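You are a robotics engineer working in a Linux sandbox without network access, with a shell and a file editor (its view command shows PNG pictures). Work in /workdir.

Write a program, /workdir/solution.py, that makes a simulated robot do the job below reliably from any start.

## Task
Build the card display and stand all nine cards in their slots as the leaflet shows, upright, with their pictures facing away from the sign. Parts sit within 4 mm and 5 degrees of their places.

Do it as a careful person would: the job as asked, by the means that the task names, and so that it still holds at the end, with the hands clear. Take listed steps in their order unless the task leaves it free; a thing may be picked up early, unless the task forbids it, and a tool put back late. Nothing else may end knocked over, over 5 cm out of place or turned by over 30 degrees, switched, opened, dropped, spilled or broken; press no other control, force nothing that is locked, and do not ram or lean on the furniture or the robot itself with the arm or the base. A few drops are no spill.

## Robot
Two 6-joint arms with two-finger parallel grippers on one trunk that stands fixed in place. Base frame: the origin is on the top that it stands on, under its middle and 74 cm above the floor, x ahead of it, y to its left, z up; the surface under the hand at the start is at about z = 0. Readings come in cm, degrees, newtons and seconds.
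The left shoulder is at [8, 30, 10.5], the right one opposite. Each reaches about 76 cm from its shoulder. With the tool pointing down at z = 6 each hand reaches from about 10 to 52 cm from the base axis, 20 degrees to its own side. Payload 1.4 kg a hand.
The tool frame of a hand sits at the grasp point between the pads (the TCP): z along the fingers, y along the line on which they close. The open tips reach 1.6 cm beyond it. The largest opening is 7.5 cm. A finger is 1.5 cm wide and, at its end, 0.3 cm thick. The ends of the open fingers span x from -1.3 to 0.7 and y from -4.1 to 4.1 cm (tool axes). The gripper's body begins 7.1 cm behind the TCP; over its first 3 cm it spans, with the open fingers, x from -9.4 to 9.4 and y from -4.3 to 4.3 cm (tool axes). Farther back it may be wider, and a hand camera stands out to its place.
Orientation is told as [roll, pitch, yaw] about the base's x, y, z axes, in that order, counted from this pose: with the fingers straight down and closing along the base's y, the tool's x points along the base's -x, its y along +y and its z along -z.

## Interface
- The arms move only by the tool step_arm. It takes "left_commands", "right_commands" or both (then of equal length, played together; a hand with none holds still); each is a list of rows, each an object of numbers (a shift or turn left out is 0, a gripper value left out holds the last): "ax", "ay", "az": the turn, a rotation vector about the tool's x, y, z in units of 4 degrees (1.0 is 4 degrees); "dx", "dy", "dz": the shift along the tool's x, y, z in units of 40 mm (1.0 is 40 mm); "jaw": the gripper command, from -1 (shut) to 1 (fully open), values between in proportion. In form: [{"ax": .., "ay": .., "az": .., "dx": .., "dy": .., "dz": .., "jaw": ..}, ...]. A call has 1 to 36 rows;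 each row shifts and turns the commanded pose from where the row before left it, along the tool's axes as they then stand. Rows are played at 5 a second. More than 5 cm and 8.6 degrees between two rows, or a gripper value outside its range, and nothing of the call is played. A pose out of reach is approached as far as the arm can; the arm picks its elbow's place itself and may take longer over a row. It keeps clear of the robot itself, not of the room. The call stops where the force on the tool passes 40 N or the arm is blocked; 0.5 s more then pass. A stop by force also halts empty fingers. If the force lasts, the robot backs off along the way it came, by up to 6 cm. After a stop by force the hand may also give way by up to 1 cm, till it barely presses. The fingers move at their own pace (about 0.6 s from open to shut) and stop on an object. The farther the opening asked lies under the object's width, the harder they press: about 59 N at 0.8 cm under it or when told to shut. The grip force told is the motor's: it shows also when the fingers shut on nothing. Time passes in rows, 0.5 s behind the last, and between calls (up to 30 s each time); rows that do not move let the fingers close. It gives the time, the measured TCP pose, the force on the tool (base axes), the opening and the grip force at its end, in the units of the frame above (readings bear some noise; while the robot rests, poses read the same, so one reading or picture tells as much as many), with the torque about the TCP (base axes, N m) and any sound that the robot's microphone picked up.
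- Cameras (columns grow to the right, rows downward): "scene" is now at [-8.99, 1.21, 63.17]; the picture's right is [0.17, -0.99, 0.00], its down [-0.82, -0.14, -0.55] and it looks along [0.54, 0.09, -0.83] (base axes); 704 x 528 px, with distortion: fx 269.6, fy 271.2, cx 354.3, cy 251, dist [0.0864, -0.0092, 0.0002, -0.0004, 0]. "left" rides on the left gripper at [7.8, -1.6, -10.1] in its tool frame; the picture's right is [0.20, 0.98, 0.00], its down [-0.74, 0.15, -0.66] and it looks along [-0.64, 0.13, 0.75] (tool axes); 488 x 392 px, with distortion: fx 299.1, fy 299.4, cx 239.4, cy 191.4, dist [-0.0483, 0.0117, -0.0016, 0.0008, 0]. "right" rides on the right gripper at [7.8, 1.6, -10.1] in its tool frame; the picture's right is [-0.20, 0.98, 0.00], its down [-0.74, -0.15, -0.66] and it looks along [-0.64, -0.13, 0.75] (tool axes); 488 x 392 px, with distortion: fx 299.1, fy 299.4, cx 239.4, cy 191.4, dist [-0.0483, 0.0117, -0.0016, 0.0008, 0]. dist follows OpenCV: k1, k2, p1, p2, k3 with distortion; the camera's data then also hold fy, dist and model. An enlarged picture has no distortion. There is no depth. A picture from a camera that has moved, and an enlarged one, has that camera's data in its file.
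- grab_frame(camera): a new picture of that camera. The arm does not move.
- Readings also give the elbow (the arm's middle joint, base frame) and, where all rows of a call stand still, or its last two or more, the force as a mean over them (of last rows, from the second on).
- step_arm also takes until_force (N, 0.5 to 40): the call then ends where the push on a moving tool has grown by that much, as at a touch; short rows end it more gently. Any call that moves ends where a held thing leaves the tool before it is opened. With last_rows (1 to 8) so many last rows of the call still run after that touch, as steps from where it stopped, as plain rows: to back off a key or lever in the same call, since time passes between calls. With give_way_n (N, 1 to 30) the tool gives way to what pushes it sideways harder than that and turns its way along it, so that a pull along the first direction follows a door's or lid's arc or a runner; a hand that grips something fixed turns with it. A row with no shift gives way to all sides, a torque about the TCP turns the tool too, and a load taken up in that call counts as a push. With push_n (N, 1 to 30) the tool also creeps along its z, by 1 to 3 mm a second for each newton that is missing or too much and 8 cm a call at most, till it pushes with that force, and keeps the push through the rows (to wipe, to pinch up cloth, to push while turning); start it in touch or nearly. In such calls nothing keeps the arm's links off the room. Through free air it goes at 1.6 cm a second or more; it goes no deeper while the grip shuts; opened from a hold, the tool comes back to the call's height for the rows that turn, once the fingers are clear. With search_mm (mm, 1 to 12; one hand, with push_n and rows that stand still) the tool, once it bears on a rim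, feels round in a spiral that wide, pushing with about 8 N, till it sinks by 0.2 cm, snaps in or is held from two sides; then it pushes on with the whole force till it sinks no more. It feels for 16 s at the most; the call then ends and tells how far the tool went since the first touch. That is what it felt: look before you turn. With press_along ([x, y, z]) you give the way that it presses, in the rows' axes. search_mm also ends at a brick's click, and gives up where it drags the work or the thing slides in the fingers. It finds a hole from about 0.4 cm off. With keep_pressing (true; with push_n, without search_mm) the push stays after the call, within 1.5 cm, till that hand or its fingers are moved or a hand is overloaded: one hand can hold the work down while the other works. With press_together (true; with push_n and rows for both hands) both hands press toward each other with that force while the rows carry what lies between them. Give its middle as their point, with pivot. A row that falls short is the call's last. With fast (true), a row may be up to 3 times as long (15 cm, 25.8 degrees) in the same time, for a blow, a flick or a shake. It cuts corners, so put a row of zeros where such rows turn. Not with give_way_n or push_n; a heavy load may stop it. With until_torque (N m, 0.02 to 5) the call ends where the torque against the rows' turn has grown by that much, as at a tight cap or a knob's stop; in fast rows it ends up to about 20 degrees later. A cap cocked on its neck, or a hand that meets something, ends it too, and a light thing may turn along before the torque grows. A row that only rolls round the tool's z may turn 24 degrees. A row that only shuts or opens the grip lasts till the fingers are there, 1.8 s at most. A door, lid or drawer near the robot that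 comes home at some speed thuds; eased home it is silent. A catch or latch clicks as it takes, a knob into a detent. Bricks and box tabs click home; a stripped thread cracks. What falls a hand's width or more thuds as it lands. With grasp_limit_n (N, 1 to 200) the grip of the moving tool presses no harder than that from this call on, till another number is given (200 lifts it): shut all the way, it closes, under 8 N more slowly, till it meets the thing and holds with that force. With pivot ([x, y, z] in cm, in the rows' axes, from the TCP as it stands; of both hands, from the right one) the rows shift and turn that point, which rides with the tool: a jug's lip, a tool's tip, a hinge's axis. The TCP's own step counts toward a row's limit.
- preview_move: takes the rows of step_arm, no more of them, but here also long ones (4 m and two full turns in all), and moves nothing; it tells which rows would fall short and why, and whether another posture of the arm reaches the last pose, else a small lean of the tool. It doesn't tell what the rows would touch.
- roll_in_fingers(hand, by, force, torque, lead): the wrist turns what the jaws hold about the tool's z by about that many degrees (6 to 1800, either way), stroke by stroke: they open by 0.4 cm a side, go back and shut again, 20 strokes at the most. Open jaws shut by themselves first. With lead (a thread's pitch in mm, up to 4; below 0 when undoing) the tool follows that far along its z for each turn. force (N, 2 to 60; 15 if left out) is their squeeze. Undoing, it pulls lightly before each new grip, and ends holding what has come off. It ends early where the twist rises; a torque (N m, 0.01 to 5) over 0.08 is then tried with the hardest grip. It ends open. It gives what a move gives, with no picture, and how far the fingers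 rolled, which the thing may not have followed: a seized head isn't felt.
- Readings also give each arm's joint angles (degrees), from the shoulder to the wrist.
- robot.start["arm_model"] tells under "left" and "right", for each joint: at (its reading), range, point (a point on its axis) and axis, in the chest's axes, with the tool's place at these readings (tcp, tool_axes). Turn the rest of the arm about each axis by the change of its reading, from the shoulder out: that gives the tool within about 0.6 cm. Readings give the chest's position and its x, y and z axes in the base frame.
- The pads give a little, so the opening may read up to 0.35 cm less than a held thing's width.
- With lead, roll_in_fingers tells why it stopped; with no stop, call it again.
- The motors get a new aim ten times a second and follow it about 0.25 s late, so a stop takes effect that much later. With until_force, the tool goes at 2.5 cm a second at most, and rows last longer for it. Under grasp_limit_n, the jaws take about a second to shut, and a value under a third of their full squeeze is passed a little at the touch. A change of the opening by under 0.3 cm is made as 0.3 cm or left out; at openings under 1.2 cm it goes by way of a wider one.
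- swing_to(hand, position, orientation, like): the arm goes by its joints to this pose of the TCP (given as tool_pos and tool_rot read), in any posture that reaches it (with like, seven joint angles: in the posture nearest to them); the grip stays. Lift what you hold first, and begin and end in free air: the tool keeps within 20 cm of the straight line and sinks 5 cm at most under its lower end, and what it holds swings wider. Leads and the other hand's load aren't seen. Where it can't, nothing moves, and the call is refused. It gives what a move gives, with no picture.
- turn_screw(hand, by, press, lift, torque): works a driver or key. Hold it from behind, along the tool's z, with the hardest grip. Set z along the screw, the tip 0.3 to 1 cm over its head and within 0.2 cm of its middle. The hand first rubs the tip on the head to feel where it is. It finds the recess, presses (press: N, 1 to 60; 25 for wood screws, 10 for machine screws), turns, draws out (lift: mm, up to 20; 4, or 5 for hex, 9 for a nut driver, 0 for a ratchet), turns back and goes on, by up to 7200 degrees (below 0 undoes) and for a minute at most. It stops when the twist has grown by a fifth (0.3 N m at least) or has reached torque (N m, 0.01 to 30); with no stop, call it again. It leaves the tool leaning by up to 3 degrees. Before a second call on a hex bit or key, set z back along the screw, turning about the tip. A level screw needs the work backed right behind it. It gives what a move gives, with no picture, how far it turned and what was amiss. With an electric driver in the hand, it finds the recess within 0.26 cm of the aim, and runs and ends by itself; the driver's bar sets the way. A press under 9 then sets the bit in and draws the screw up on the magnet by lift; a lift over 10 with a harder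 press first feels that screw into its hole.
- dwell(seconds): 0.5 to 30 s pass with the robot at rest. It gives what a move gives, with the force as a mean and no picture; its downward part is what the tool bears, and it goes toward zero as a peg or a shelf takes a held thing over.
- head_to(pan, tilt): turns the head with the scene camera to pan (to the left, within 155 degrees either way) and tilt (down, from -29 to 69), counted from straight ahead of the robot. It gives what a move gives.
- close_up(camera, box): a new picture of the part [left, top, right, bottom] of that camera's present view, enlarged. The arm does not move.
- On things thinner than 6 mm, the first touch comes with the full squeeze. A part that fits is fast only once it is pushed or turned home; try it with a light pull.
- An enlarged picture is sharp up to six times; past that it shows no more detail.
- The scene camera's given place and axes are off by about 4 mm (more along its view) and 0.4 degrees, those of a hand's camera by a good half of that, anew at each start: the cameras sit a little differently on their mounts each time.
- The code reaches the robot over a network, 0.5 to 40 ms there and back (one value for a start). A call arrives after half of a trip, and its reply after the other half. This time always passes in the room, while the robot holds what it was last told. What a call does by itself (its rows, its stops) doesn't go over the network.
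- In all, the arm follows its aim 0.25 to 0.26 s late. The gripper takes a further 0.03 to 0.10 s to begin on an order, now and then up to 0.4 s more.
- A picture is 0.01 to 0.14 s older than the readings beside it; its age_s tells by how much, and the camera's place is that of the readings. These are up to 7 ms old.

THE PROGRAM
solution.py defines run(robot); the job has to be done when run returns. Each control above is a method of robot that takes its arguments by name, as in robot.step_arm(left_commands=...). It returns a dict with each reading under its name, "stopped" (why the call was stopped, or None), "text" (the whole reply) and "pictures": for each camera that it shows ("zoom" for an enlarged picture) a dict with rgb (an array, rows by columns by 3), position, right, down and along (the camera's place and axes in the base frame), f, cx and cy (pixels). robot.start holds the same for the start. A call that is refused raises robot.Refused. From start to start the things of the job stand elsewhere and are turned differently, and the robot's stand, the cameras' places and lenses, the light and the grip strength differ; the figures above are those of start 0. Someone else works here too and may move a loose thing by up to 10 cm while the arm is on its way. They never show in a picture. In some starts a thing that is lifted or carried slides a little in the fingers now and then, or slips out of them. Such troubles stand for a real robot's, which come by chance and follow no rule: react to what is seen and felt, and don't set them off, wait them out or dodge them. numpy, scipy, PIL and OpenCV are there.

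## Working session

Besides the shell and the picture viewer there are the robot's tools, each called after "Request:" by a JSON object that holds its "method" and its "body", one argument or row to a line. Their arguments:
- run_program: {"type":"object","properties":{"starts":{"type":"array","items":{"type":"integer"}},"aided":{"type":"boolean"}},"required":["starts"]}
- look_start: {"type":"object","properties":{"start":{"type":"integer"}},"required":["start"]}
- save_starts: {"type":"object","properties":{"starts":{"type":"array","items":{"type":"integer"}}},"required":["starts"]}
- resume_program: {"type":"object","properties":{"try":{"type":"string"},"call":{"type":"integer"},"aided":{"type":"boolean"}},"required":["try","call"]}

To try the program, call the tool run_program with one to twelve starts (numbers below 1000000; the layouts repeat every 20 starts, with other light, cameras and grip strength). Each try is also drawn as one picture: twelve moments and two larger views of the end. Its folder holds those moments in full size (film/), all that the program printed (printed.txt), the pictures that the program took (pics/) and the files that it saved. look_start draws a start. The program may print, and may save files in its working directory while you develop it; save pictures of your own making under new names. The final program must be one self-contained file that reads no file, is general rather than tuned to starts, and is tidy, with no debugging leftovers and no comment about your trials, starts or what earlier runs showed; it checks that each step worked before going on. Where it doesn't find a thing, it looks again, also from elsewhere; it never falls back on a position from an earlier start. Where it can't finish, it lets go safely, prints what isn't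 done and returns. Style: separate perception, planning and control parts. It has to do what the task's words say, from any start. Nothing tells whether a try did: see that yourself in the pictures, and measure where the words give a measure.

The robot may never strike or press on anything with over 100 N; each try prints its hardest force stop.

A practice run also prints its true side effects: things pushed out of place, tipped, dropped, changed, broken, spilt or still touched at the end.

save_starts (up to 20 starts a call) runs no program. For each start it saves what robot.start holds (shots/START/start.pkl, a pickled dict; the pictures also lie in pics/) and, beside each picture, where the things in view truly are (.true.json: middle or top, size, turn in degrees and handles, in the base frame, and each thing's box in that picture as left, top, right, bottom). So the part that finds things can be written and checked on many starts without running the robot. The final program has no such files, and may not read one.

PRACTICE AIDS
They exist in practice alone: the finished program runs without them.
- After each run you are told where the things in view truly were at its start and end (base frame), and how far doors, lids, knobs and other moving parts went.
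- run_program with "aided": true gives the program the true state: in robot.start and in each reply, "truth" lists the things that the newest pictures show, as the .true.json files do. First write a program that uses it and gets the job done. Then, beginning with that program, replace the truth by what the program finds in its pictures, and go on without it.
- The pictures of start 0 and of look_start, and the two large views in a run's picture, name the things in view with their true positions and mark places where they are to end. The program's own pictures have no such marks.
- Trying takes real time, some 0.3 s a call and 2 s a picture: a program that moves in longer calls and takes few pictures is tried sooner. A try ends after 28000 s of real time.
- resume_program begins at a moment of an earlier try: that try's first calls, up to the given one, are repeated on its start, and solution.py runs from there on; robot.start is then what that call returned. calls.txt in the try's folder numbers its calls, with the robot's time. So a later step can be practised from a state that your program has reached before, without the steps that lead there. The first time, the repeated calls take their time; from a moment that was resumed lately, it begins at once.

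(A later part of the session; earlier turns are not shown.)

```bash
cd /workdir; cat src/40_perc*
```

```text
# ======================================================================================
# Perception
# ======================================================================================

def spread(tilt, yaw, across, up):
    """Standard deviations of a pose: degrees about x and y, and z; cm along x and y, and z."""
    return np.array([tilt * DEG, tilt * DEG, yaw * DEG, across, across, up])


class Frame:
    """A pose relative to a parent, with six unknowns in the filter."""

    def __init__(self, world, name, parent, local, shape=None):
        self.name, self.parent, self.local, self.shape = name, parent, local, shape
        self.known = True
        self.depth = 0.0        # how deep a part stands in what holds it
        self.width = 0.0        # how thick it is where it was last gripped
        self.unknowns = slice(6 * len(world.frames), 6 * len(world.frames) + 6)
        world.frames.append(self)

    def pose(self):
        return self.parent.pose() @ self.local if self.parent else self.local

    def twists(self):
        """The world twist that each unknown gives to this frame."""
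        return adjoint(self.pose())

    def nudge(self, change):
        self.local = self.local @ pose(change[3:], change[:3])

    def lineage(self):
        return [self] + (self.parent.lineage() if self.parent else [])


class Joints(Frame):
    """Six errors of an arm's joint readings. Several of these add up in one arm."""

    def __init__(self, world, name, parent, arm):
        super().__init__(world, name, parent, np.zeros(6))
        self.arm = arm

    def pose(self):
        return self.arm.true_tool(self.arm.joints)

    def twists(self):
        _, points, axes = self.arm.chain.links(self.arm.joints)
        return adjoint(self.arm.stand()) @ np.vstack([axes.T, np.cross(points, axes).T]) * DEG

    def nudge(self, change):
        self.local = self.local + change


class ArmModel:
    """Where an arm truly is, given its readings.

    These err by an angle in each joint and by a shift, such that they are about right at the start.
    The mount's position holds that shift, and its turn how far the arm leans on its foot.
    """

    def __init__(self, world, start, hand):
        self.world, self.hand, self.chain = world, hand, Chain(start, hand)
        self.read, self.opening = read_pose(start[hand + "_tool_pos"], start[hand + "_tool_rot"]), OPEN
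        self.given_camera = inverse(self.read) @ camera_pose(start["pictures"][hand])
        self.lens, self.balance = Lens(start["pictures"][hand]), np.ones(3)
        self.links = link_balls(np.sign(self.given_camera[1, 3]))
        self.mount = world.add(hand + " mount", None, pose(self.chain.foot), spread(0.6, 0.01, 3.0, 2.0))
        self.zeros = Joints(world, hand + " zeros", self.mount, self)
        self.tool = Joints(world, hand + " play", self.zeros, self)
        world.doubt(self.zeros, np.array([0.3, 0.5, 0.5, 3.5, 2.0, 3.0]))
        world.narrow(adjoint(inverse(self.read))[3:] @ world.twists(self.tool) / 0.2)
        world.doubt(self.tool, JOINT_PLAY)
        self.camera = world.add(hand + " camera", self.tool, self.given_camera, spread(0.2, 0.2, 0.17, 0.3))

    def posture(self, read):
        """The true joint angles at which the tool's pose reads so."""
        return self.chain.solve(shifted(read, self.mount.local[:3, 3] - self.chain.foot)) + self.zeros.local + self.tool.local

    def reading(self, joints):
        return shifted(self.chain.tool(joints - self.zeros.local - self.tool.local), self.chain.foot - self.mount.local[:3, 3])

    @property
    def joints(self):
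        return self.posture(self.read)

    def stand(self):
        result = self.mount.local.copy()
        result[:3, 3] = self.chain.foot - result[:3, :3] @ self.chain.foot
        return result

    def true_tool(self, joints):
        return self.stand() @ self.chain.tool(joints)

    def solve(self, tool):
        return self.chain.solve(inverse(self.stand()) @ tool)

    def slack(self, joints):
        """Degrees left to the nearest limit. The joints have limits, and so have their readings."""
        read = self.chain.solve(self.reading(joints))
        return np.minimum.reduce([joints - TRUE_LOW, TRUE_HIGH - joints, read - self.chain.low, self.chain.high - read]).min(-1)

    def held(self):
        return next((frame for frame in self.world.frames if frame.shape and frame.parent is self.tool), None)

    def load(self):
        """Points on what the arm carries, in its tool's frame."""
        part = self.held()
        return transform(part.local, part.shape.skin) if part else None

    def moved_to(self, read):
        """The part of the error that changes with posture is forgotten as the arm moves on."""
        way = np.abs(self.posture(read) - self.joints).max()
        self.read = read
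        if way > 0.15:
            keep = 0.97 * np.exp(-way / 30)
            self.tool.local = self.tool.local * keep
            self.world.fade(self.tool, keep, JOINT_PLAY)

    def balls(self, joints, opening):
        """Balls (x, y, z, radius) in the world that cover the arm; the fingers' come last."""
        frames = self.chain.links(joints)[0]
        parts = self.links + [finger_balls(opening)]
        centres = np.concatenate([transform(self.stand() @ frame, part[:, :3])
                                  for frame, part in zip(frames + frames[-1:], parts)], -2)
        return centres, np.concatenate(parts)[:, 3]

    def finger_planes(self):
        """The fingers and the plate behind them as convex solids in the tool frame."""
        solids = []
        for side in (-1, 1):
            corners = [(x, side * (self.opening / 2 + out), z) for z, *edges in FINGER_OUTLINE[::5]
                       for x in edges for out in (0, finger_thickness(z))]
            solids.append(np.unique(ConvexHull(corners).equations.round(6), axis=0))
        plate = [(x, y, z) for x in (-9.6, 1.5) for y in (-7, 7) for z in (-10, -6.4)]
        return solids + [np.unique(ConvexHull(plate).equations.round(6), axis=0)]


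# The arms turn only over the table in front, keep their elbows about over their feet, and are never quite stretched.
TRUE_LOW, TRUE_HIGH = np.array([-40, -32, 26.5, -89.5, 1, -119]), np.array([105, 118, 175, 89.5, 179, 119])
JOINT_PLAY = np.array([0.06, 0.08, 0.1, 0.12, 0.12, 0.15])
MOST_FRAMES = 32


class World:
    """All frames, and one covariance over their unknowns."""

    def __init__(self, start):
        self.frames = []
        self.covariance = np.zeros((6 * MOST_FRAMES, 6 * MOST_FRAMES))
        self.arms = {hand: ArmModel(self, start, hand) for hand in ("left", "right")}

    def add(self, name, parent, local, deviations, shape=None):
        frame = Frame(self, name, parent, local, shape)
        self.doubt(frame, deviations)
        return frame

    def things(self):
        return [frame for frame in self.frames if frame.shape and all(member.known for member in frame.lineage())]

    def tools(self):
        return [arm.tool for arm in self.arms.values()]

    def roots(self):
        """The things that stand on the table or are held."""
        return [thing for thing in self.things() if not (thing.parent and thing.parent.shape)]

    def family(self, root):
        return [frame for frame in self.frames if frame.shape and frame.known | (frame is root) and root in frame.lineage()]

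    def doubt(self, frame, deviations):
        """Forget what was learnt about a frame."""
        self.fade(frame, 0.0, deviations)

    def fade(self, frame, keep, deviations):
        self.covariance[frame.unknowns] *= keep
        self.covariance[:, frame.unknowns] *= keep
        self.loosen(frame, deviations * np.sqrt(1 - keep * keep))

    def loosen(self, frame, deviations, about=np.eye(4)):
        """Allow for a motion that was not seen, along and about the axes of a pose within the frame."""
        modes = adjoint(about) * deviations
        self.covariance[frame.unknowns, frame.unknowns] += modes @ modes.T

    def narrow(self, rows):
        """Take it as known that these errors are about zero, to within one."""
        cross = self.covariance @ rows.T
        self.covariance -= cross @ np.linalg.solve(np.eye(len(rows)) + rows @ cross, cross.T)

    def attach(self, frame, parent, local, deviations):
        frame.parent, frame.local = parent, local
        self.doubt(frame, deviations)

    def relabel(self, frame, turn):
        """Give a symmetric thing's frame another of its equal poses."""
        frame.local, change = frame.local @ turn, adjoint(inverse(turn))
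        self.covariance[frame.unknowns] = change @ self.covariance[frame.unknowns]
        self.covariance[:, frame.unknowns] = self.covariance[:, frame.unknowns] @ change.T

    def twists(self, frame):
        result = np.zeros((6, len(self.covariance)))
        for member in frame.lineage():
            result[:, member.unknowns] = member.twists()
        return result

    def errors(self, frame, reference, where, tolerances):
        """Rows that turn the unknowns into a frame's error relative to another, at a pose and in tolerances."""
        return adjoint(inverse(where)) @ (self.twists(frame) - self.twists(reference)) / tolerances[:, None]

    def doubt_of(self, errors):
        """The standard deviation of these errors in the worst direction."""
        return np.sqrt(np.linalg.eigvalsh(errors @ self.covariance @ errors.T)[-1])

    def snapshot(self):
        return [frame.local for frame in self.frames], self.covariance.copy()

    def restore(self, snapshot, change=None):
        for frame, local in zip(self.frames, snapshot[0]):
            frame.local = local
            if change is not None:
                frame.nudge(change[frame.unknowns])
        self.covariance = snapshot[1].copy()

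    def boxes(self, things):
        """The things' boxes, as world poses and half sizes."""
        return (np.concatenate([thing.pose() @ thing.shape.boxes for thing in things] + [np.zeros((0, 4, 4))]),
                np.concatenate([thing.shape.halves for thing in things] + [np.zeros((0, 3))]))


def camera_pose(picture):
    result = from_axes(*(np.array(picture[key], float) for key in ("right", "down", "along", "position")))
    return pose(result[:3, 3], turn_of(result))


class Lens:
    def __init__(self, picture):
        self.focal = np.array([picture["f"], picture.get("fy", picture["f"])])
        self.centre = np.array([picture["cx"], picture["cy"]])
        self.distortion = np.array(picture.get("dist", np.zeros(5)))
        self.size = np.array(picture["rgb"].shape[1::-1])

    def project(self, points):
        """Pixels of points in the camera's frame; far outside for those behind it."""
        depth = points[..., 2:]
        flat = np.where(depth > 1, points[..., :2] / np.maximum(depth, 1), 9.0)
        k1, k2, p1, p2, _ = self.distortion
        x, y = flat[..., 0], flat[..., 1]
        r2 = np.minimum(x * x + y * y, 2.0)
        gain = 1 + r2 * (k1 + r2 * k2)
        bent = np.stack([x * gain + 2 * p1 * x * y + p2 * (r2 + 2 * x * x),
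                         y * gain + 2 * p2 * x * y + p1 * (r2 + 2 * y * y)], -1)
        return self.centre + self.focal * bent

    def inside(self, pixels, border=3):
        return np.all((pixels > border) & (pixels < self.size - 1 - border), -1)


def chroma(rgb):
    """Colour apart from brightness."""
    rgb = np.asarray(rgb, np.float32) + 8
    total = rgb.sum(-1)
    return np.stack([(rgb[..., 0] - rgb[..., 1]) / total, (rgb[..., 1] - rgb[..., 2]) / total], -1)


def likeness(rgb, paints):
    """From 0 to 1: how much these colours look like the paints with these numbers."""
    wanted = np.array(list(COLOURS.values()), np.float32)[paints]
    reference = chroma(wanted)
    tolerance = 0.035 + 0.22 * np.linalg.norm(reference, axis=-1)
    off = np.linalg.norm(chroma(rgb) - reference, axis=-1) / tolerance
    brighter = np.log((rgb.sum(-1) + 24) / (wanted.sum(-1) + 24))
    return np.exp(-0.5 * (off ** 2 + (np.maximum(np.abs(brighter + 0.1) - 0.5, 0) / 0.25) ** 2))


SHARPEST, MOST_ZOOM = 0.033, 6.0       # the shapes are not exact enough for fewer cm to a pixel


class Sight(Lens):
    """What a hand camera would show of these points, enlarged as far as they allow."""

    def __init__(self, arm, points=None):
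        lens, self.camera, self.box = arm.lens, arm.camera, None
        self.focal, self.centre, self.distortion, self.size = lens.focal, lens.centre, lens.distortion, lens.size
        if points is None:
            return
        seen = transform(inverse(arm.camera.pose()), points)
        pixels = np.clip(lens.project(seen), 0, lens.size - 1)
        zoom = min((lens.size / (np.ptp(pixels, axis=0) * 1.15 + 16)).min(), MOST_ZOOM,
                   seen[:, 2].mean() / lens.focal[0] / SHARPEST)
        if zoom > 1.2:
            half = lens.size / zoom / 2
            middle = np.clip((pixels.min(0) + pixels.max(0)) / 2, half, lens.size - half)
            self.box = [int(edge) for edge in np.r_[middle - half, middle + half]]
            self.focal, self.centre = lens.focal * zoom, (lens.centre - self.box[:2]) * zoom


class View(Lens):
    """One picture of a hand camera."""

    def __init__(self, world, arm, picture):
        super().__init__(picture)
        self.camera = arm.camera
        self.rgb = cv2.GaussianBlur(picture["rgb"].astype(np.float32), (0, 0), 0.7) * np.float32(arm.balance)
        pixels = np.stack(np.meshgrid(*(np.arange(4, size + 8, 8) for size in self.size), indexing="ij"), -1)
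        rays = np.c_[(pixels.reshape(-1, 2) - self.centre) / self.focal, np.ones(pixels.size // 2)]
        self.rays, self.cells = rays, pixels.shape[:2]
        self.blocked = hidden_by_arms(world, self.camera, transform(self.camera.pose(), 40 * rays)).reshape(self.cells)

    def covered_by(self, world, things):
        camera, (poses, halves) = self.camera.pose(), world.boxes(things)
        far = transform(camera, 200 * self.rays)
        return hidden_by_boxes(camera[:3, 3], far, poses, halves + 0.3).any(1).reshape(self.cells)

    def shows(self, pixels, covered=False):
        cells = (np.clip(pixels, 0, self.size - 1) / 8).astype(int)
        return self.inside(pixels) & ~(self.blocked | covered)[cells[..., 0], cells[..., 1]]

    def colours(self, pixels):
        if not pixels.size:
            return np.zeros(pixels.shape[:-1] + (3,), np.float32)
        pixels = np.clip(pixels, -9, 2000).astype(np.float32)
        return cv2.remap(self.rgb, pixels[..., 0], pixels[..., 1], cv2.INTER_LINEAR, borderMode=cv2.BORDER_REPLICATE)


def hidden_by_boxes(eye, points, poses, halves):
    """For each point and box: does the box lie between the eye and the point?"""
    to_box = inverse(poses)
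    origin, way = transform(to_box, eye[None]), (points - eye) @ np.swapaxes(to_box[:, :3, :3], 1, 2)
    way = np.where(np.abs(way) < 1e-9, 1e-9, way)
    a, b = (-halves[:, None] - origin) / way, (halves[:, None] - origin) / way
    near, far = np.minimum(a, b).max(-1), np.maximum(a, b).min(-1)
< truncated lines 331-386 >
...f.view, self.things = view, things
        camera = view.camera.pose()
        rows = [self.on_thing(thing, camera, spacing) for thing in things]
        self.owner = np.repeat(np.arange(len(things)), [len(row) for row in rows])
        self.rows = np.vstack(rows)
        self.place(world)
        keep = view.inside(self.pixels) & ~hidden_by_arms(world, view.camera, self.points)
        blockers = world.things()
        poses, halves = world.boxes(blockers)
        box_owner = np.repeat(np.arange(len(blockers)), [len(b.shape.boxes) for b in blockers])
        owner = np.array([blockers.index(thing) for thing in things])[self.owner[keep]]
        own = owner[:, None] == box_owner
        nearer = self.points[keep] + 0.3 * unit(camera[:3, 3] - self.points[keep])
        keep[keep] = ~((hidden_by_boxes(camera[:3, 3], self.lifted[keep], poses, halves) & own)
                       | (hidden_by_boxes(camera[:3, 3], nearer, poses, halves + 0.06) & ~own)).any(1)
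        self.rows, self.owner = self.rows[keep], self.owner[keep]
        self.paint, self.signed, self.weight = self.rows[:, 12].astype(int), self.rows[:, 13] > 0, self.rows[:, 14]
        self.place(world)

    def on_thing(self, thing, camera, spacing):
        to_camera = inverse(camera) @ thing.pose()
        eye = inverse(to_camera)[:3, 3]
        edges = outline_edges(thing.shape, eye)
        edges = edges[edges[:, 14] > 0]
        depth = np.maximum(transform(to_camera, (edges[:, :3] + edges[:, 3:6]) / 2)[:, 2], 6)
        sight = unit(eye - (edges[:, :3] + edges[:, 3:6]) / 2)
        pixels = np.linalg.norm(np.cross(edges[:, 3:6] - edges[:, :3], sight), axis=1) * self.view.focal[0] / depth
        counts = np.where(pixels > 3, np.ceil(pixels / np.maximum(spacing, np.sqrt(pixels) / 2)), 0).astype(int)
        share = np.concatenate([(np.arange(count) + 0.5) / count for count in counts] + [[]])
        edges, numbers = np.repeat(edges, counts, 0), np.repeat(np.arange(len(edges)), counts)
        a, b, face, other, paint, hole, weight = np.split(edges, [3, 6, 9, 12, 13, 14], 1)
        points = a + share[:, None] * (b - a)
        sight = unit(eye - points)
        facing, other_facing = (np.sum(sight * f, 1, keepdims=True) for f in (face, other))
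        crease = (np.minimum(facing, other_facing) > 0.05) & (hole == 0)
        up = thing.pose()[2, :3]
        brighter = (face - other) @ up[:, None]
        signed = (crease & (np.abs(brighter) > 0.6)) | (hole == 1)
        shaded = np.where((brighter > 0) | (hole > 0), other, face)
        inward = np.where(crease | (hole > 0), -shaded, -unit(face + other))
        weight = weight * np.where(crease & ~signed, 0.3, 1.0)
        seen = np.where(hole > 0, facing > 0.15, np.maximum(facing, other_facing) > 0)[:, 0]
        lift = np.where(hole > 0, 0.02 * face, np.where(hole < 0, 0.14, 0.02) * (face + other))
        return np.c_[points, unit(b - a), inward, lift, paint, signed, weight, numbers][seen]

    def place(self, world):
        """Where the samples fall in the picture, and how the unknowns shift them across their edges."""
        poses = np.array([thing.pose() for thing in self.things])[self.owner]
        self.points, along, inward, lift = (np.einsum("nij,nj->ni", poses[:, :3, :3], self.rows[:, k:k + 3])
                                            for k in (0, 3, 6, 9))
        self.points += poses[:, :3, 3]
        self.lifted = self.points + lift
        to_camera = inverse(self.view.camera.pose())
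        self.pixels = self.view.project(transform(to_camera, self.points))
        slopes = np.stack([self.view.project(transform(to_camera, self.points + 0.01 * axis)) - self.pixels
                           for axis in (X, Y, Z)], -1) / 0.01
        self.along = unit(np.einsum("nij,nj->ni", slopes, along))
        across = self.along[:, ::-1] * (1, -1)
        self.across = across * np.where(np.einsum("ni,nij,nj->n", across, slopes, inward) < 0, -1, 1)[:, None]
        gradient = np.einsum("ni,nij->nj", self.across, slopes)
        strides = np.maximum(1, SHARPEST * np.linalg.norm(gradient, axis=1, keepdims=True))     # close by, pixels are too fine
        self.across, gradient = self.across * strides, gradient / strides
        self.per_twist = np.c_[np.cross(self.points, gradient), gradient]

    def trust(self):
        """The inverse of each sample's variance. Samples on one edge share that edge's error."""
        _, edge, counts = np.unique(1000 * self.owner + self.rows[:, 15], return_inverse=True, return_counts=True)
        shared = counts[edge] / 2 * SHAPE_ERROR ** 2 * np.sum(self.per_twist[:, 3:] ** 2, 1)
        return self.weight / (PIXEL_ERROR ** 2 * max(1.0, self.weight.sum() / 70) + shared)

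    def rates(self, world):
        camera = world.twists(self.view.camera)
        result = np.zeros((len(self.rows), camera.shape[1]))
        for number, thing in enumerate(self.things):
            result[self.owner == number] = self.per_twist[self.owner == number] @ (world.twists(thing) - camera)
        return result

    def profiles(self, reach, step):
        """Offsets across the edges, the contrast there, and how much it looks like the edge sought."""
        extra = round(2 / step)
        offsets = np.arange(-round(reach / step) - extra, round(reach / step) + extra + 1) * step
        track = self.pixels[:, None] + offsets[:, None] * self.across[:, None]
        colours = sum(self.view.colours(track + k * self.along[:, None]) for k in (-1.2, 0, 1.2)) / 3
        half = extra // 2
        inner, outer = colours[:, extra + half:-extra + half], colours[:, extra - half:-extra - half]
        change = inner - outer
        contrast = np.where(self.signed[:, None], change.mean(-1), np.sqrt((change ** 2).mean(-1)))
        level = np.sqrt((inner + outer).mean(-1) / 2 + 20)
        match = likeness(colours[:, 2 * extra:], self.paint[:, None])
        strength = np.tanh(np.maximum(contrast, 0) / (1.3 * level)) * (0.3 + 0.7 * match)
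        return offsets[extra:-extra], contrast, strength * self.view.inside(track[:, extra:-extra], 1)

    def candidates(self, reach):
        """For each sample the edges nearby, to a fraction of a pixel, and their strengths."""
        offsets, contrast, strength = self.profiles(reach, 0.5)
        before, here, after = contrast[:, :-2], contrast[:, 1:-1], contrast[:, 2:]
        peak = (here > before) & (here >= after)
        fraction = 0.5 * (before - after) / np.minimum(before - 2 * here + after, -1e-6)
        return offsets[1:-1] + 0.5 * np.where(peak, fraction, 0), np.where(peak, strength[:, 1:-1], 0)


def search_modes(samples, rates, state, reach, random):
    """Try many states, in ever closer rounds, for the one that lays the samples on edges."""
    offsets, _, strength = samples.profiles(reach, 1.0)
    chosen = random.permutation(len(rates))[:260]
    rates, strength, weight = rates[chosen], strength[chosen], samples.weight[chosen]
    rows, best = np.arange(len(chosen)), np.zeros((1, rates.shape[1]))
    for width, blur in ((0.45, 0.16), (0.25, 0.1), (0.12, 0.06), (0.06, 0.03), (0.03, 0.0), (0.015, 0.0)):
        blur = max(1.0, blur * reach)
        cone = -0.5 * np.abs(np.arange(-int(2 * blur), int(2 * blur) + 1)) / blur
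        field = np.maximum(ndimage.grey_dilation(strength, structure=0.7 * cone[None]), 0) - 0.5 * strength.mean()
        scatter = np.linalg.inv(np.eye(rates.shape[1]) / 2 + rates.T @ rates / len(rates) / (width * reach) ** 2)
        tries = np.repeat(best, 2400 // len(best), 0)
        steps = random.standard_normal(tries.shape) * random.uniform(0.15, 0.8, (len(tries), 1))
        tries = np.vstack([best, tries + steps @ np.linalg.cholesky(scatter).T])
        columns = np.clip(np.rint(tries @ rates.T - offsets[0]), 0, len(offsets) - 1).astype(int)
        score = field[rows, columns] @ weight / weight.sum() - 0.004 * np.sum((tries + state) ** 2, 1)
        best = tries[np.argsort(-score)[:12]]
    return best[0]


EDGE_BIAS = 0.3        # light and blur make things look this many pixels fatter or thinner


def refine_modes(samples, rates, state, tolerances):
    """Robust least squares on the nearest edges. Gives the step and the information gained."""
    offsets, strength = samples.candidates(2 + 2 * tolerances[0])
    rows, step = np.arange(len(rates)), np.zeros(rates.shape[1])
    trust = samples.trust()
    for tolerance in np.repeat(tolerances, 2):
        misses = offsets - (rates @ step)[:, None]
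        merit = strength / (1 + (misses / tolerance) ** 2) ** 2
        nearest = merit.argmax(1)
        weight = trust * merit[rows, nearest]
        apart = rates - weight @ rates / (weight.sum() + 1 / EDGE_BIAS ** 2)
        information = apart.T @ (rates * weight[:, None])
        step += np.linalg.solve(information + np.eye(len(step)),
                                apart.T @ (weight * misses[rows, nearest]) - state - step)
    return step, information


class Fit:
    """How well each thing's edges were found in a view."""

    def __init__(self, samples, surprise):
        offsets, strength = samples.candidates(2.0)
        found = np.minimum((strength * (np.abs(offsets) < 1.0)).max(1, initial=0) / 0.5, 1)
        sure = samples.weight * (samples.weight > 0.4)
        self.total, self.overall = sure.sum(), (sure * found).sum() / max(sure.sum(), 1e-6)
        self.good = self.total >= 12 and self.overall > 0.55 and surprise < 6
        self.matches = {}
        for number, thing in enumerate(samples.things):
            weights = sure * ((samples.owner == number) | (thing.parent not in samples.things))
            if weights.sum() >= 12:
                self.matches[thing] = self.good * (weights @ found) / weights.sum()


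def fit_view(world, view, things, seed=0):
    """Correct the world by the edges of these things in a view; leave it alone if they aren't found."""
    random, before = np.random.default_rng(seed), world.snapshot()
    samples = Samples(world, view, things, 5.0)
    if len(samples.rows) < 12:
        return Fit(samples, 0.0)
    values, vectors = np.linalg.eigh(world.covariance)
    root = vectors * np.sqrt(np.maximum(values, 0))
    _, sizes, modes = np.linalg.svd(samples.rates(world) @ root / np.sqrt(len(samples.rows)), full_matrices=False)
    modes = root @ modes[:max(1, np.sum(sizes > 0.01))].T
    state, reach = np.zeros(modes.shape[1]), min(3.5 * np.linalg.norm(sizes), 45.0)
    while reach > 2.5:
        state += search_modes(samples, samples.rates(world) @ modes, state, reach + 2, random)
        world.restore(before, modes @ state)
        samples, reach = Samples(world, view, things, 5.0), reach / 3 if reach > 14 else 0
        if len(samples.rows) < 12:
            world.restore(before)
            return Fit(samples, 0.0)
    for tolerances in ((2.5, 1.6), (1.2, 0.8)):
        step, information = refine_modes(samples, samples.rates(world) @ modes, state, tolerances)
        state += step
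        world.restore(before, modes @ state)
        samples.place(world)
    fit = Fit(samples, np.sqrt(max(state @ state - len(state), 0)))
    if fit.good:
        world.covariance -= modes @ (np.eye(len(state)) - np.linalg.inv(np.eye(len(state)) + information)) @ modes.T
    else:
        world.restore(before)
    return fit



SEARCH_X, SEARCH_Y = np.arange(-10.0, 105.0), np.arange(-80.0, 60.0)


def colour_search(world, view, root, things, count):
    """Where on the table the colours in a view suggest these things, kept as they are about their root."""
    to_camera, to_root = inverse(view.camera.pose()), inverse(root.pose())
    spots = np.vstack([np.c_[transform(to_root @ thing.pose(), thing.shape.spots[:, :3]), thing.shape.spots[:, 3:]]
                       for thing in things])
    spots[:, 2] = np.round(spots[:, 2])
    cells = np.stack(np.meshgrid(SEARCH_X, SEARCH_Y, indexing="ij"), -1).reshape(-1, 2)
    others = [thing for thing in world.things() if thing not in things]
    covered = {paint: view.covered_by(world, [thing for thing in others
                                              if likeness(np.array(COLOURS[thing.shape.paint]), int(paint)) > 0.03])
               for paint in np.unique(spots[:, 3])}
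    maps = {}
    for height, paint in np.unique(spots[:, 2:4], axis=0):
        pixels = view.project(transform(to_camera, np.c_[cells, np.full(len(cells), height)]))
        shown = view.shows(pixels, covered[paint])
        match = np.zeros(len(cells), np.float32)
        match[shown] = likeness(view.colours(pixels[None, shown])[0], int(paint)) - 0.3
        match = cv2.dilate(match.reshape(len(SEARCH_X), -1), np.ones((2, 2))) if height > 5 else match
        maps[height, paint] = np.pad(match.reshape(len(SEARCH_X), -1), 40)
    yaws = np.arange(0, 360, 5) * DEG
    scores = np.zeros((len(yaws), len(SEARCH_X), len(SEARCH_Y)), np.float32)
    for score, yaw in zip(scores, yaws):
        steps = np.rint(transform(pose(turn=yaw * Z), spots[:, :3])[:, :2]).astype(int) + 40
        for (i, j), (height, paint, weight) in zip(steps, spots[:, 2:]):
            score += weight * maps[height, paint][i:i + len(SEARCH_X), j:j + len(SEARCH_Y)]
    scores = ndimage.gaussian_filter(scores, 0.6, mode="wrap") / (0.7 * np.maximum(spots[:, 4], 0).sum())
    peaks = np.argwhere((scores == ndimage.maximum_filter(scores, (7, 5, 5), mode="wrap")) & (scores > 0.12))
    peaks = peaks[np.argsort(-scores[tuple(peaks.T)])[:count]]
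    return [(pose((SEARCH_X[i], SEARCH_Y[j], root.pose()[2, 3]), yaws[k] * Z), scores[k, i, j]) for k, i, j in peaks]


def best_fit(world, view, thing, guesses, deviations, least=0.6, about=np.eye(4)):
    """Try a thing at each of these local poses, and keep the one that fits the view best, if any does."""
    before, things = world.snapshot(), world.family(thing)
    best, best_state, best_merit = None, before, 0.0
    for guess in guesses:
        thing.local = guess
        world.loosen(thing, deviations, about)
        fit = fit_view(world, view, things)
        merit = fit.total * (fit.overall - 0.45)
        if fit.good and fit.total > 30 and fit.overall > least and merit > best_merit:
            best, best_state, best_merit = fit, world.snapshot(), merit
        world.restore(before)
    world.restore(best_state)
    return best


def locate(world, view, thing, count=4):
    """Look for a thing that may be anywhere on the table. Gives its fit, if it is found."""
    guesses = colour_search(world, view, thing, world.family(thing), count)
    before, parent, known = world.snapshot(), thing.parent, thing.known
    thing.known = True
    world.attach(thing, None, thing.pose(), np.zeros(6))
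    fit = best_fit(world, view, thing, [guess for guess, score in guesses if score > 0.6 * guesses[0][1]],
                   spread(0.7 if thing.name == "leaflet" else 0.03, 3.5, 1.2, 0.03))
    if fit and fit.total > 60:
        return fit
    thing.parent, thing.known = parent, known
    world.restore(before)
    return None
```

```bash
cd /workdir; sed -n 328,390p src/40_perc*; cat src/60_control*
```

```text
    way = np.where(np.abs(way) < 1e-9, 1e-9, way)
    a, b = (-halves[:, None] - origin) / way, (halves[:, None] - origin) / way
    near, far = np.minimum(a, b).max(-1), np.maximum(a, b).min(-1)
    return ((near < far) & (near < 1) & (far > 0)).T


def hidden_by_planes(eye, points, planes, margin):
    height, rate = planes[:, :3] @ eye + planes[:, 3] - margin, (points - eye) @ planes[:, :3].T
    crossing = -height / np.where(np.abs(rate) < 1e-9, 1e-9, rate)
    near, far = np.where(rate < 0, crossing, 0).max(1), np.where(rate >= 0, crossing, 1).min(1)
    return near < np.minimum(far, 1)


def hidden_by_balls(eye, points, centres, radii):
    way = points - eye
    length = np.linalg.norm(way, axis=1, keepdims=True)
    along = np.clip(way / length @ (centres - eye).T, 0, length)
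    across = np.sum((centres - eye) ** 2, 1) - 2 * along * (way / length @ (centres - eye).T) + along ** 2
    return (across < radii ** 2).any(1)


def hidden_by_arms(world, camera, points):
    eye, hidden = camera.pose()[:3, 3], np.zeros(len(points), bool)
    for arm in world.arms.values():
        to_tool = inverse(arm.tool.pose())
        for planes in arm.finger_planes()[:3 if camera is arm.camera else 2]:
            hidden |= hidden_by_planes(transform(to_tool, eye[None])[0], transform(to_tool, points), planes, 0.2)
        centres, radii = arm.balls(arm.joints, arm.opening)
        count = 6 + 8 + 4 if camera is arm.camera else sum(map(len, arm.links))
        hidden |= hidden_by_balls(eye, points, centres[:count], radii[:count] + 0.2)
    return hidden


def outline_edges(shape, eye):
    """The edges of a shape, and the outlines of its round pieces as seen from the eye."""
    edges = [shape.edges]
    for x, y, bottom, top, radius, top_radius in shape.tubes:
        towards = (eye - (x, y, 0)) * (1, 1, 0)
        share = min(radius / np.linalg.norm(towards), 0.9)
        for side in (-1, 1):
            out = share * unit(towards) + side * np.sqrt(1 - share ** 2) * np.cross(Z, unit(towards))
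            a, b = (x, y, bottom) + radius * out, (x, y, top) + top_radius * out
            edges.append(np.r_[a, b, unit(out + 0.05 * unit(towards)), unit(out - 0.05 * unit(towards)),
                               PAINTS.index(shape.paint), -1, 1][None])
    return np.vstack(edges)


PIXEL_ERROR, SHAPE_ERROR = 0.35, 0.03


class Samples:
    """Points on the edges that a view should show, each with a direction across its edge.

    That direction points into the part along an outline, and to the brighter face along a
    crease or the rim of a hole (signed). Pixels, rates and weights are filled in by place().
    """

    def __init__(self, world, view, things, spacing):
        self.view, self.things = view, things
        camera = view.camera.pose()
        rows = [self.on_thing(thing, camera, spacing) for thing in things]
        self.owner = np.repeat(np.arange(len(things)), [len(row) for row in rows])
        self.rows = np.vstack(rows)


# ======================================================================================
# Control
# ======================================================================================

STIFFNESS = np.array([80, 80, 80, 10, 10, 10]) * DEG           # N m for each degree that a joint is held back
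STICTION = np.array([0.3, 0.7, 0.45, 0.5, 0.45, 0.42])         # how far a command leads when a joint breaks away
JOINT_LAG = np.array([0.155, 0.5, 0.33, 0.22, 0.235, 0.21])    # how far friction holds a moving joint back
JOINT_SCATTER = np.array([0.1, 0.2, 0.15, 0.17, 0.17, 0.17])   # how exactly a joint can be set
JOINT_SETS = np.array(list(itertools.product((0, 1), repeat=6)), bool)
ROW_SHIFT, ROW_TURN, MOST_ROWS = 4.0, 4 * DEG, 36
NO_WRENCH = np.zeros(6)


class Trouble(Exception):
    """A step did not work."""


class Stopped(Trouble):
    """The robot ended a move early."""


class Astray(Trouble):
    """A thing is not where it was thought to be."""

    def __init__(self, thing):
        super().__init__(f"the {thing.name} is not where it should be")
        self.thing = thing


class Sag:
    """Learns how far an arm's joints come to rest from their commands, friction aside."""

    def __init__(self):
        self.samples, self.weights = np.zeros((0, 3, 6)), np.zeros((0, 6))

    def kinship(self, postures):
        squares = np.sum((postures[..., None, :] - self.samples[:, 0]) ** 2, -1)
        return 0.1 * np.exp(-squares / 10000) + 0.01 * np.exp(-squares / 200)

    def note(self, posture, miss, moved):
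        self.samples = np.concatenate([self.samples[-150:], [[posture, miss, np.where(moved, 0.2, 3.0) ** 2]]])
        postures, misses, variances = self.samples.transpose(1, 0, 2)
        kinship = self.kinship(postures)
        self.weights = np.transpose([np.linalg.solve(kinship + np.diag(variance), miss)
                                     for variance, miss in zip(variances.T, misses.T)])

    def at(self, postures):
        return self.kinship(postures) @ self.weights


class Driver:
    """Sends the arms through postures, and keeps the world's model up with the readings."""

    def __init__(self, robot, world):
        self.robot, self.world = robot, world
        self.commands = {arm: arm.read for arm in world.arms.values()}
        self.sags = {arm: Sag() for arm in world.arms.values()}

    def note(self, reply):
        for hand, arm in self.world.arms.items():
            arm.moved_to(read_pose(reply[hand + "_tool_pos"], reply[hand + "_tool_rot"]))
            arm.opening = max(reply[hand + "_width"], 0.0)
        return reply

    def picture(self, arm, box=None):
        if box is None:
            picture = self.robot.grab_frame(camera=arm.hand)["pictures"][arm.hand]
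        else:
            picture = self.robot.close_up(camera=arm.hand, box=box)["pictures"]["zoom"]
        arm.moved_to(camera_pose(picture) @ inverse(arm.given_camera))
        return picture

    def lead(self, arm, postures, wrench=NO_WRENCH):
        """How far commands have to lead for the tool to bear its load, and to press with this torque and force."""
        wrench, part = np.broadcast_to(wrench, np.shape(postures)), arm.held()
        if part:
            lever = arm.chain.tool(postures)[..., :3, :3] @ transform(part.local, part.shape.middle[None])[0] / 100
            wrench = wrench + part.shape.weight * np.concatenate([np.cross(lever, Z), 0 * lever + Z], -1)
        torques = np.einsum("...ij,...i->...j", arm.chain.rates(postures), wrench * [1, 1, 1, 0.01, 0.01, 0.01]) / DEG
        return self.sags[arm].at(postures) + torques / STIFFNESS

    def play(self, arm, commands, opening=None, **options):
        """One row for each of these joint commands, or more where a step is too long for a row."""
        chain = arm.chain
        path = [chain.solve(self.commands[arm])]
        for command in np.clip(chain.solve(arm.reading(np.array(commands))), chain.low, chain.high):
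            step = inverse(chain.tool(path[-1])) @ chain.tool(command)
            length = max(np.linalg.norm(step[:3, 3]) / 4.6, np.linalg.norm(turn_of(step)) / (8.2 * DEG))
            path += list(line(path[-1], command, 2 if length < 1 else 3 + int(length))[1:])
        for first in range(1, len(path), MOST_ROWS):
            self.send(arm, chain.tool(np.array(path[first:first + MOST_ROWS])), opening, **options)

    def send(self, arm, tools, opening, **options):
        steps = inverse(np.concatenate([[self.commands[arm]], tools[:-1]])) @ tools
        rows = [dict(zip(("dx", "dy", "dz", "ax", "ay", "az"), map(float, row)))
                for row in np.c_[steps[:, :3, 3] / ROW_SHIFT, turn_of(steps) / ROW_TURN]]
        if opening is not None:
            rows[0]["jaw"] = float(np.clip(2 * opening / OPEN - 1, -1, 1))
        reply = self.note(self.robot.step_arm(**{arm.hand + "_commands": rows}, **options))
        fell_short = "out of reach" in reply["text"]
        if fell_short: say('!! fell short',arm.joints)  # dbg
        self.commands[arm] = arm.read if reply["stopped"] or fell_short else tools[-1]
        if reply["stopped"]:
            raise Stopped(f"the {arm.hand} arm was stopped: {reply['stopped']}")

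    def anchor(self, arm):
        """In free air: name the pose outright, so that the rows that follow start from a known command."""
        self.commands[arm] = tool = arm.read
        self.note(self.robot.swing_to(hand=arm.hand, position=tool[:3, 3].tolist(),
                                      orientation=pose_angles(tool).tolist()))

    def set_fingers(self, arm, opening, **options):
        self.send(arm, self.commands[arm][None], opening, **options)

    def glide(self, arm, postures, wrench=NO_WRENCH, opening=None):
        """Through postures that lie close together, one a row, leading each joint by its friction."""
        postures = np.asarray(postures)
        heading = np.clip(np.diff(np.vstack([arm.joints, postures]), axis=0) / 0.08, -1, 1)
        self.play(arm, postures + self.lead(arm, postures, wrench) + JOINT_LAG * heading, opening)

    def follow(self, arm, way, speed=1.0, opening=None):
        """Through free air along straight joint moves, slowing down at each corner."""
        postures = [arm.joints]
        for corner in way:
            start = postures[-1]
            tools = arm.chain.tool(line(start, corner, 21))
            steps = inverse(tools[:-1]) @ tools[1:]
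            pace = max(np.linalg.norm(steps[:, :3, 3], axis=1).max() / 3.0,
                       np.linalg.norm(turn_of(steps), axis=1).max() / (5.3 * DEG))
            share = np.linspace(0, 1, 3 + int(20 * pace / speed))[1:, None]
            postures += list(start + (corner - start) * share * share * (3 - 2 * share))
        postures, last_leg = np.array(postures[1:] + 2 * postures[-1:]), postures[-1] - start
        commands = postures + self.lead(arm, postures)
        commands[-3:] += JOINT_LAG * np.clip(last_leg, -1, 1)
        self.play(arm, commands, opening)
        miss = postures[-1] - arm.joints
        if np.abs(miss).max() > 2.5:
            say('!! miss',miss,arm.joints)  # dbg
            raise Stopped(f"the {arm.hand} arm did not arrive")
        self.sags[arm].note(arm.joints, self.sags[arm].at(arm.joints) + miss, np.abs(last_leg) > 2.0)

    def drag(self, arm, tools, middle):
        """Pull something over the table through these tool poses, pressing ever harder while its middle lags."""
        wrench = np.array([0, 0, 0, 0, 0, 1.0])
        for goal in tools:
            for _ in range(5):
                self.glide(arm, [arm.solve(goal)], wrench)
                tool, rates = arm.tool.pose(), arm.chain.rates(arm.joints)[2:5]
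                lag = np.r_[turn_of(goal @ inverse(tool))[2], (goal - tool)[:2, 3]]
                wrench[2:5] += 0.7 * np.linalg.solve(rates / STIFFNESS @ rates.T * (1, 0.01, 0.01) / DEG, lag)
                wrench[2:5] /= max(1.0, abs(wrench[2]) / 1.8, np.linalg.norm(wrench[3:5]) / 16)
                off = np.linalg.norm(((goal - tool) @ middle)[:2, 3]) + 12 * abs(lag[0])
                say('   drag',flat_row(tool@middle)/[1,1,DEG],flat_row(goal@middle)/[1,1,DEG],wrench[2:5],'z %.2f'%(tool-goal)[2,3],arm.opening)  # dbg
                if off < 1.0:
                    break
            if off > 3.0 or arm.opening < 0.5:
                return

    def settle(self, arm, tool, frame, tolerances, tries=10):
        """Nudge the joints until a frame that rides with the tool is as near its goal as the tolerances ask."""
        goal, habit = arm.solve(tool), np.zeros(6)
        to_frame = adjoint(inverse(shifted(frame, -tool[:3, 3])))
        rates = to_frame @ arm.chain.rates(goal) / tolerances[:, None]
        for _ in range(tries):
            miss = rates @ (goal - arm.joints)
            if miss @ miss < 1:
                return True
            steps = [np.linalg.solve((rates * chosen).T @ (rates * chosen) + np.eye(6), (rates * chosen).T @ miss)
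                     for chosen in JOINT_SETS[1:]]
            costs = [np.sum((miss - rates @ step) ** 2) + 0.5 * np.sum((rates * chosen * JOINT_SCATTER) ** 2)
                     for step, chosen in zip(steps, JOINT_SETS[1:])]
            step, chosen = steps[np.argmin(costs)], JOINT_SETS[1 + np.argmin(costs)]
            target = arm.joints + step
            rest = target + self.lead(arm, target) + habit
            self.play(arm, [rest + 1.3 * STICTION * np.sign(step) * chosen, rest, rest])
            habit += 0.3 * np.clip(target - arm.joints, -0.6, 0.6)
        return False
```

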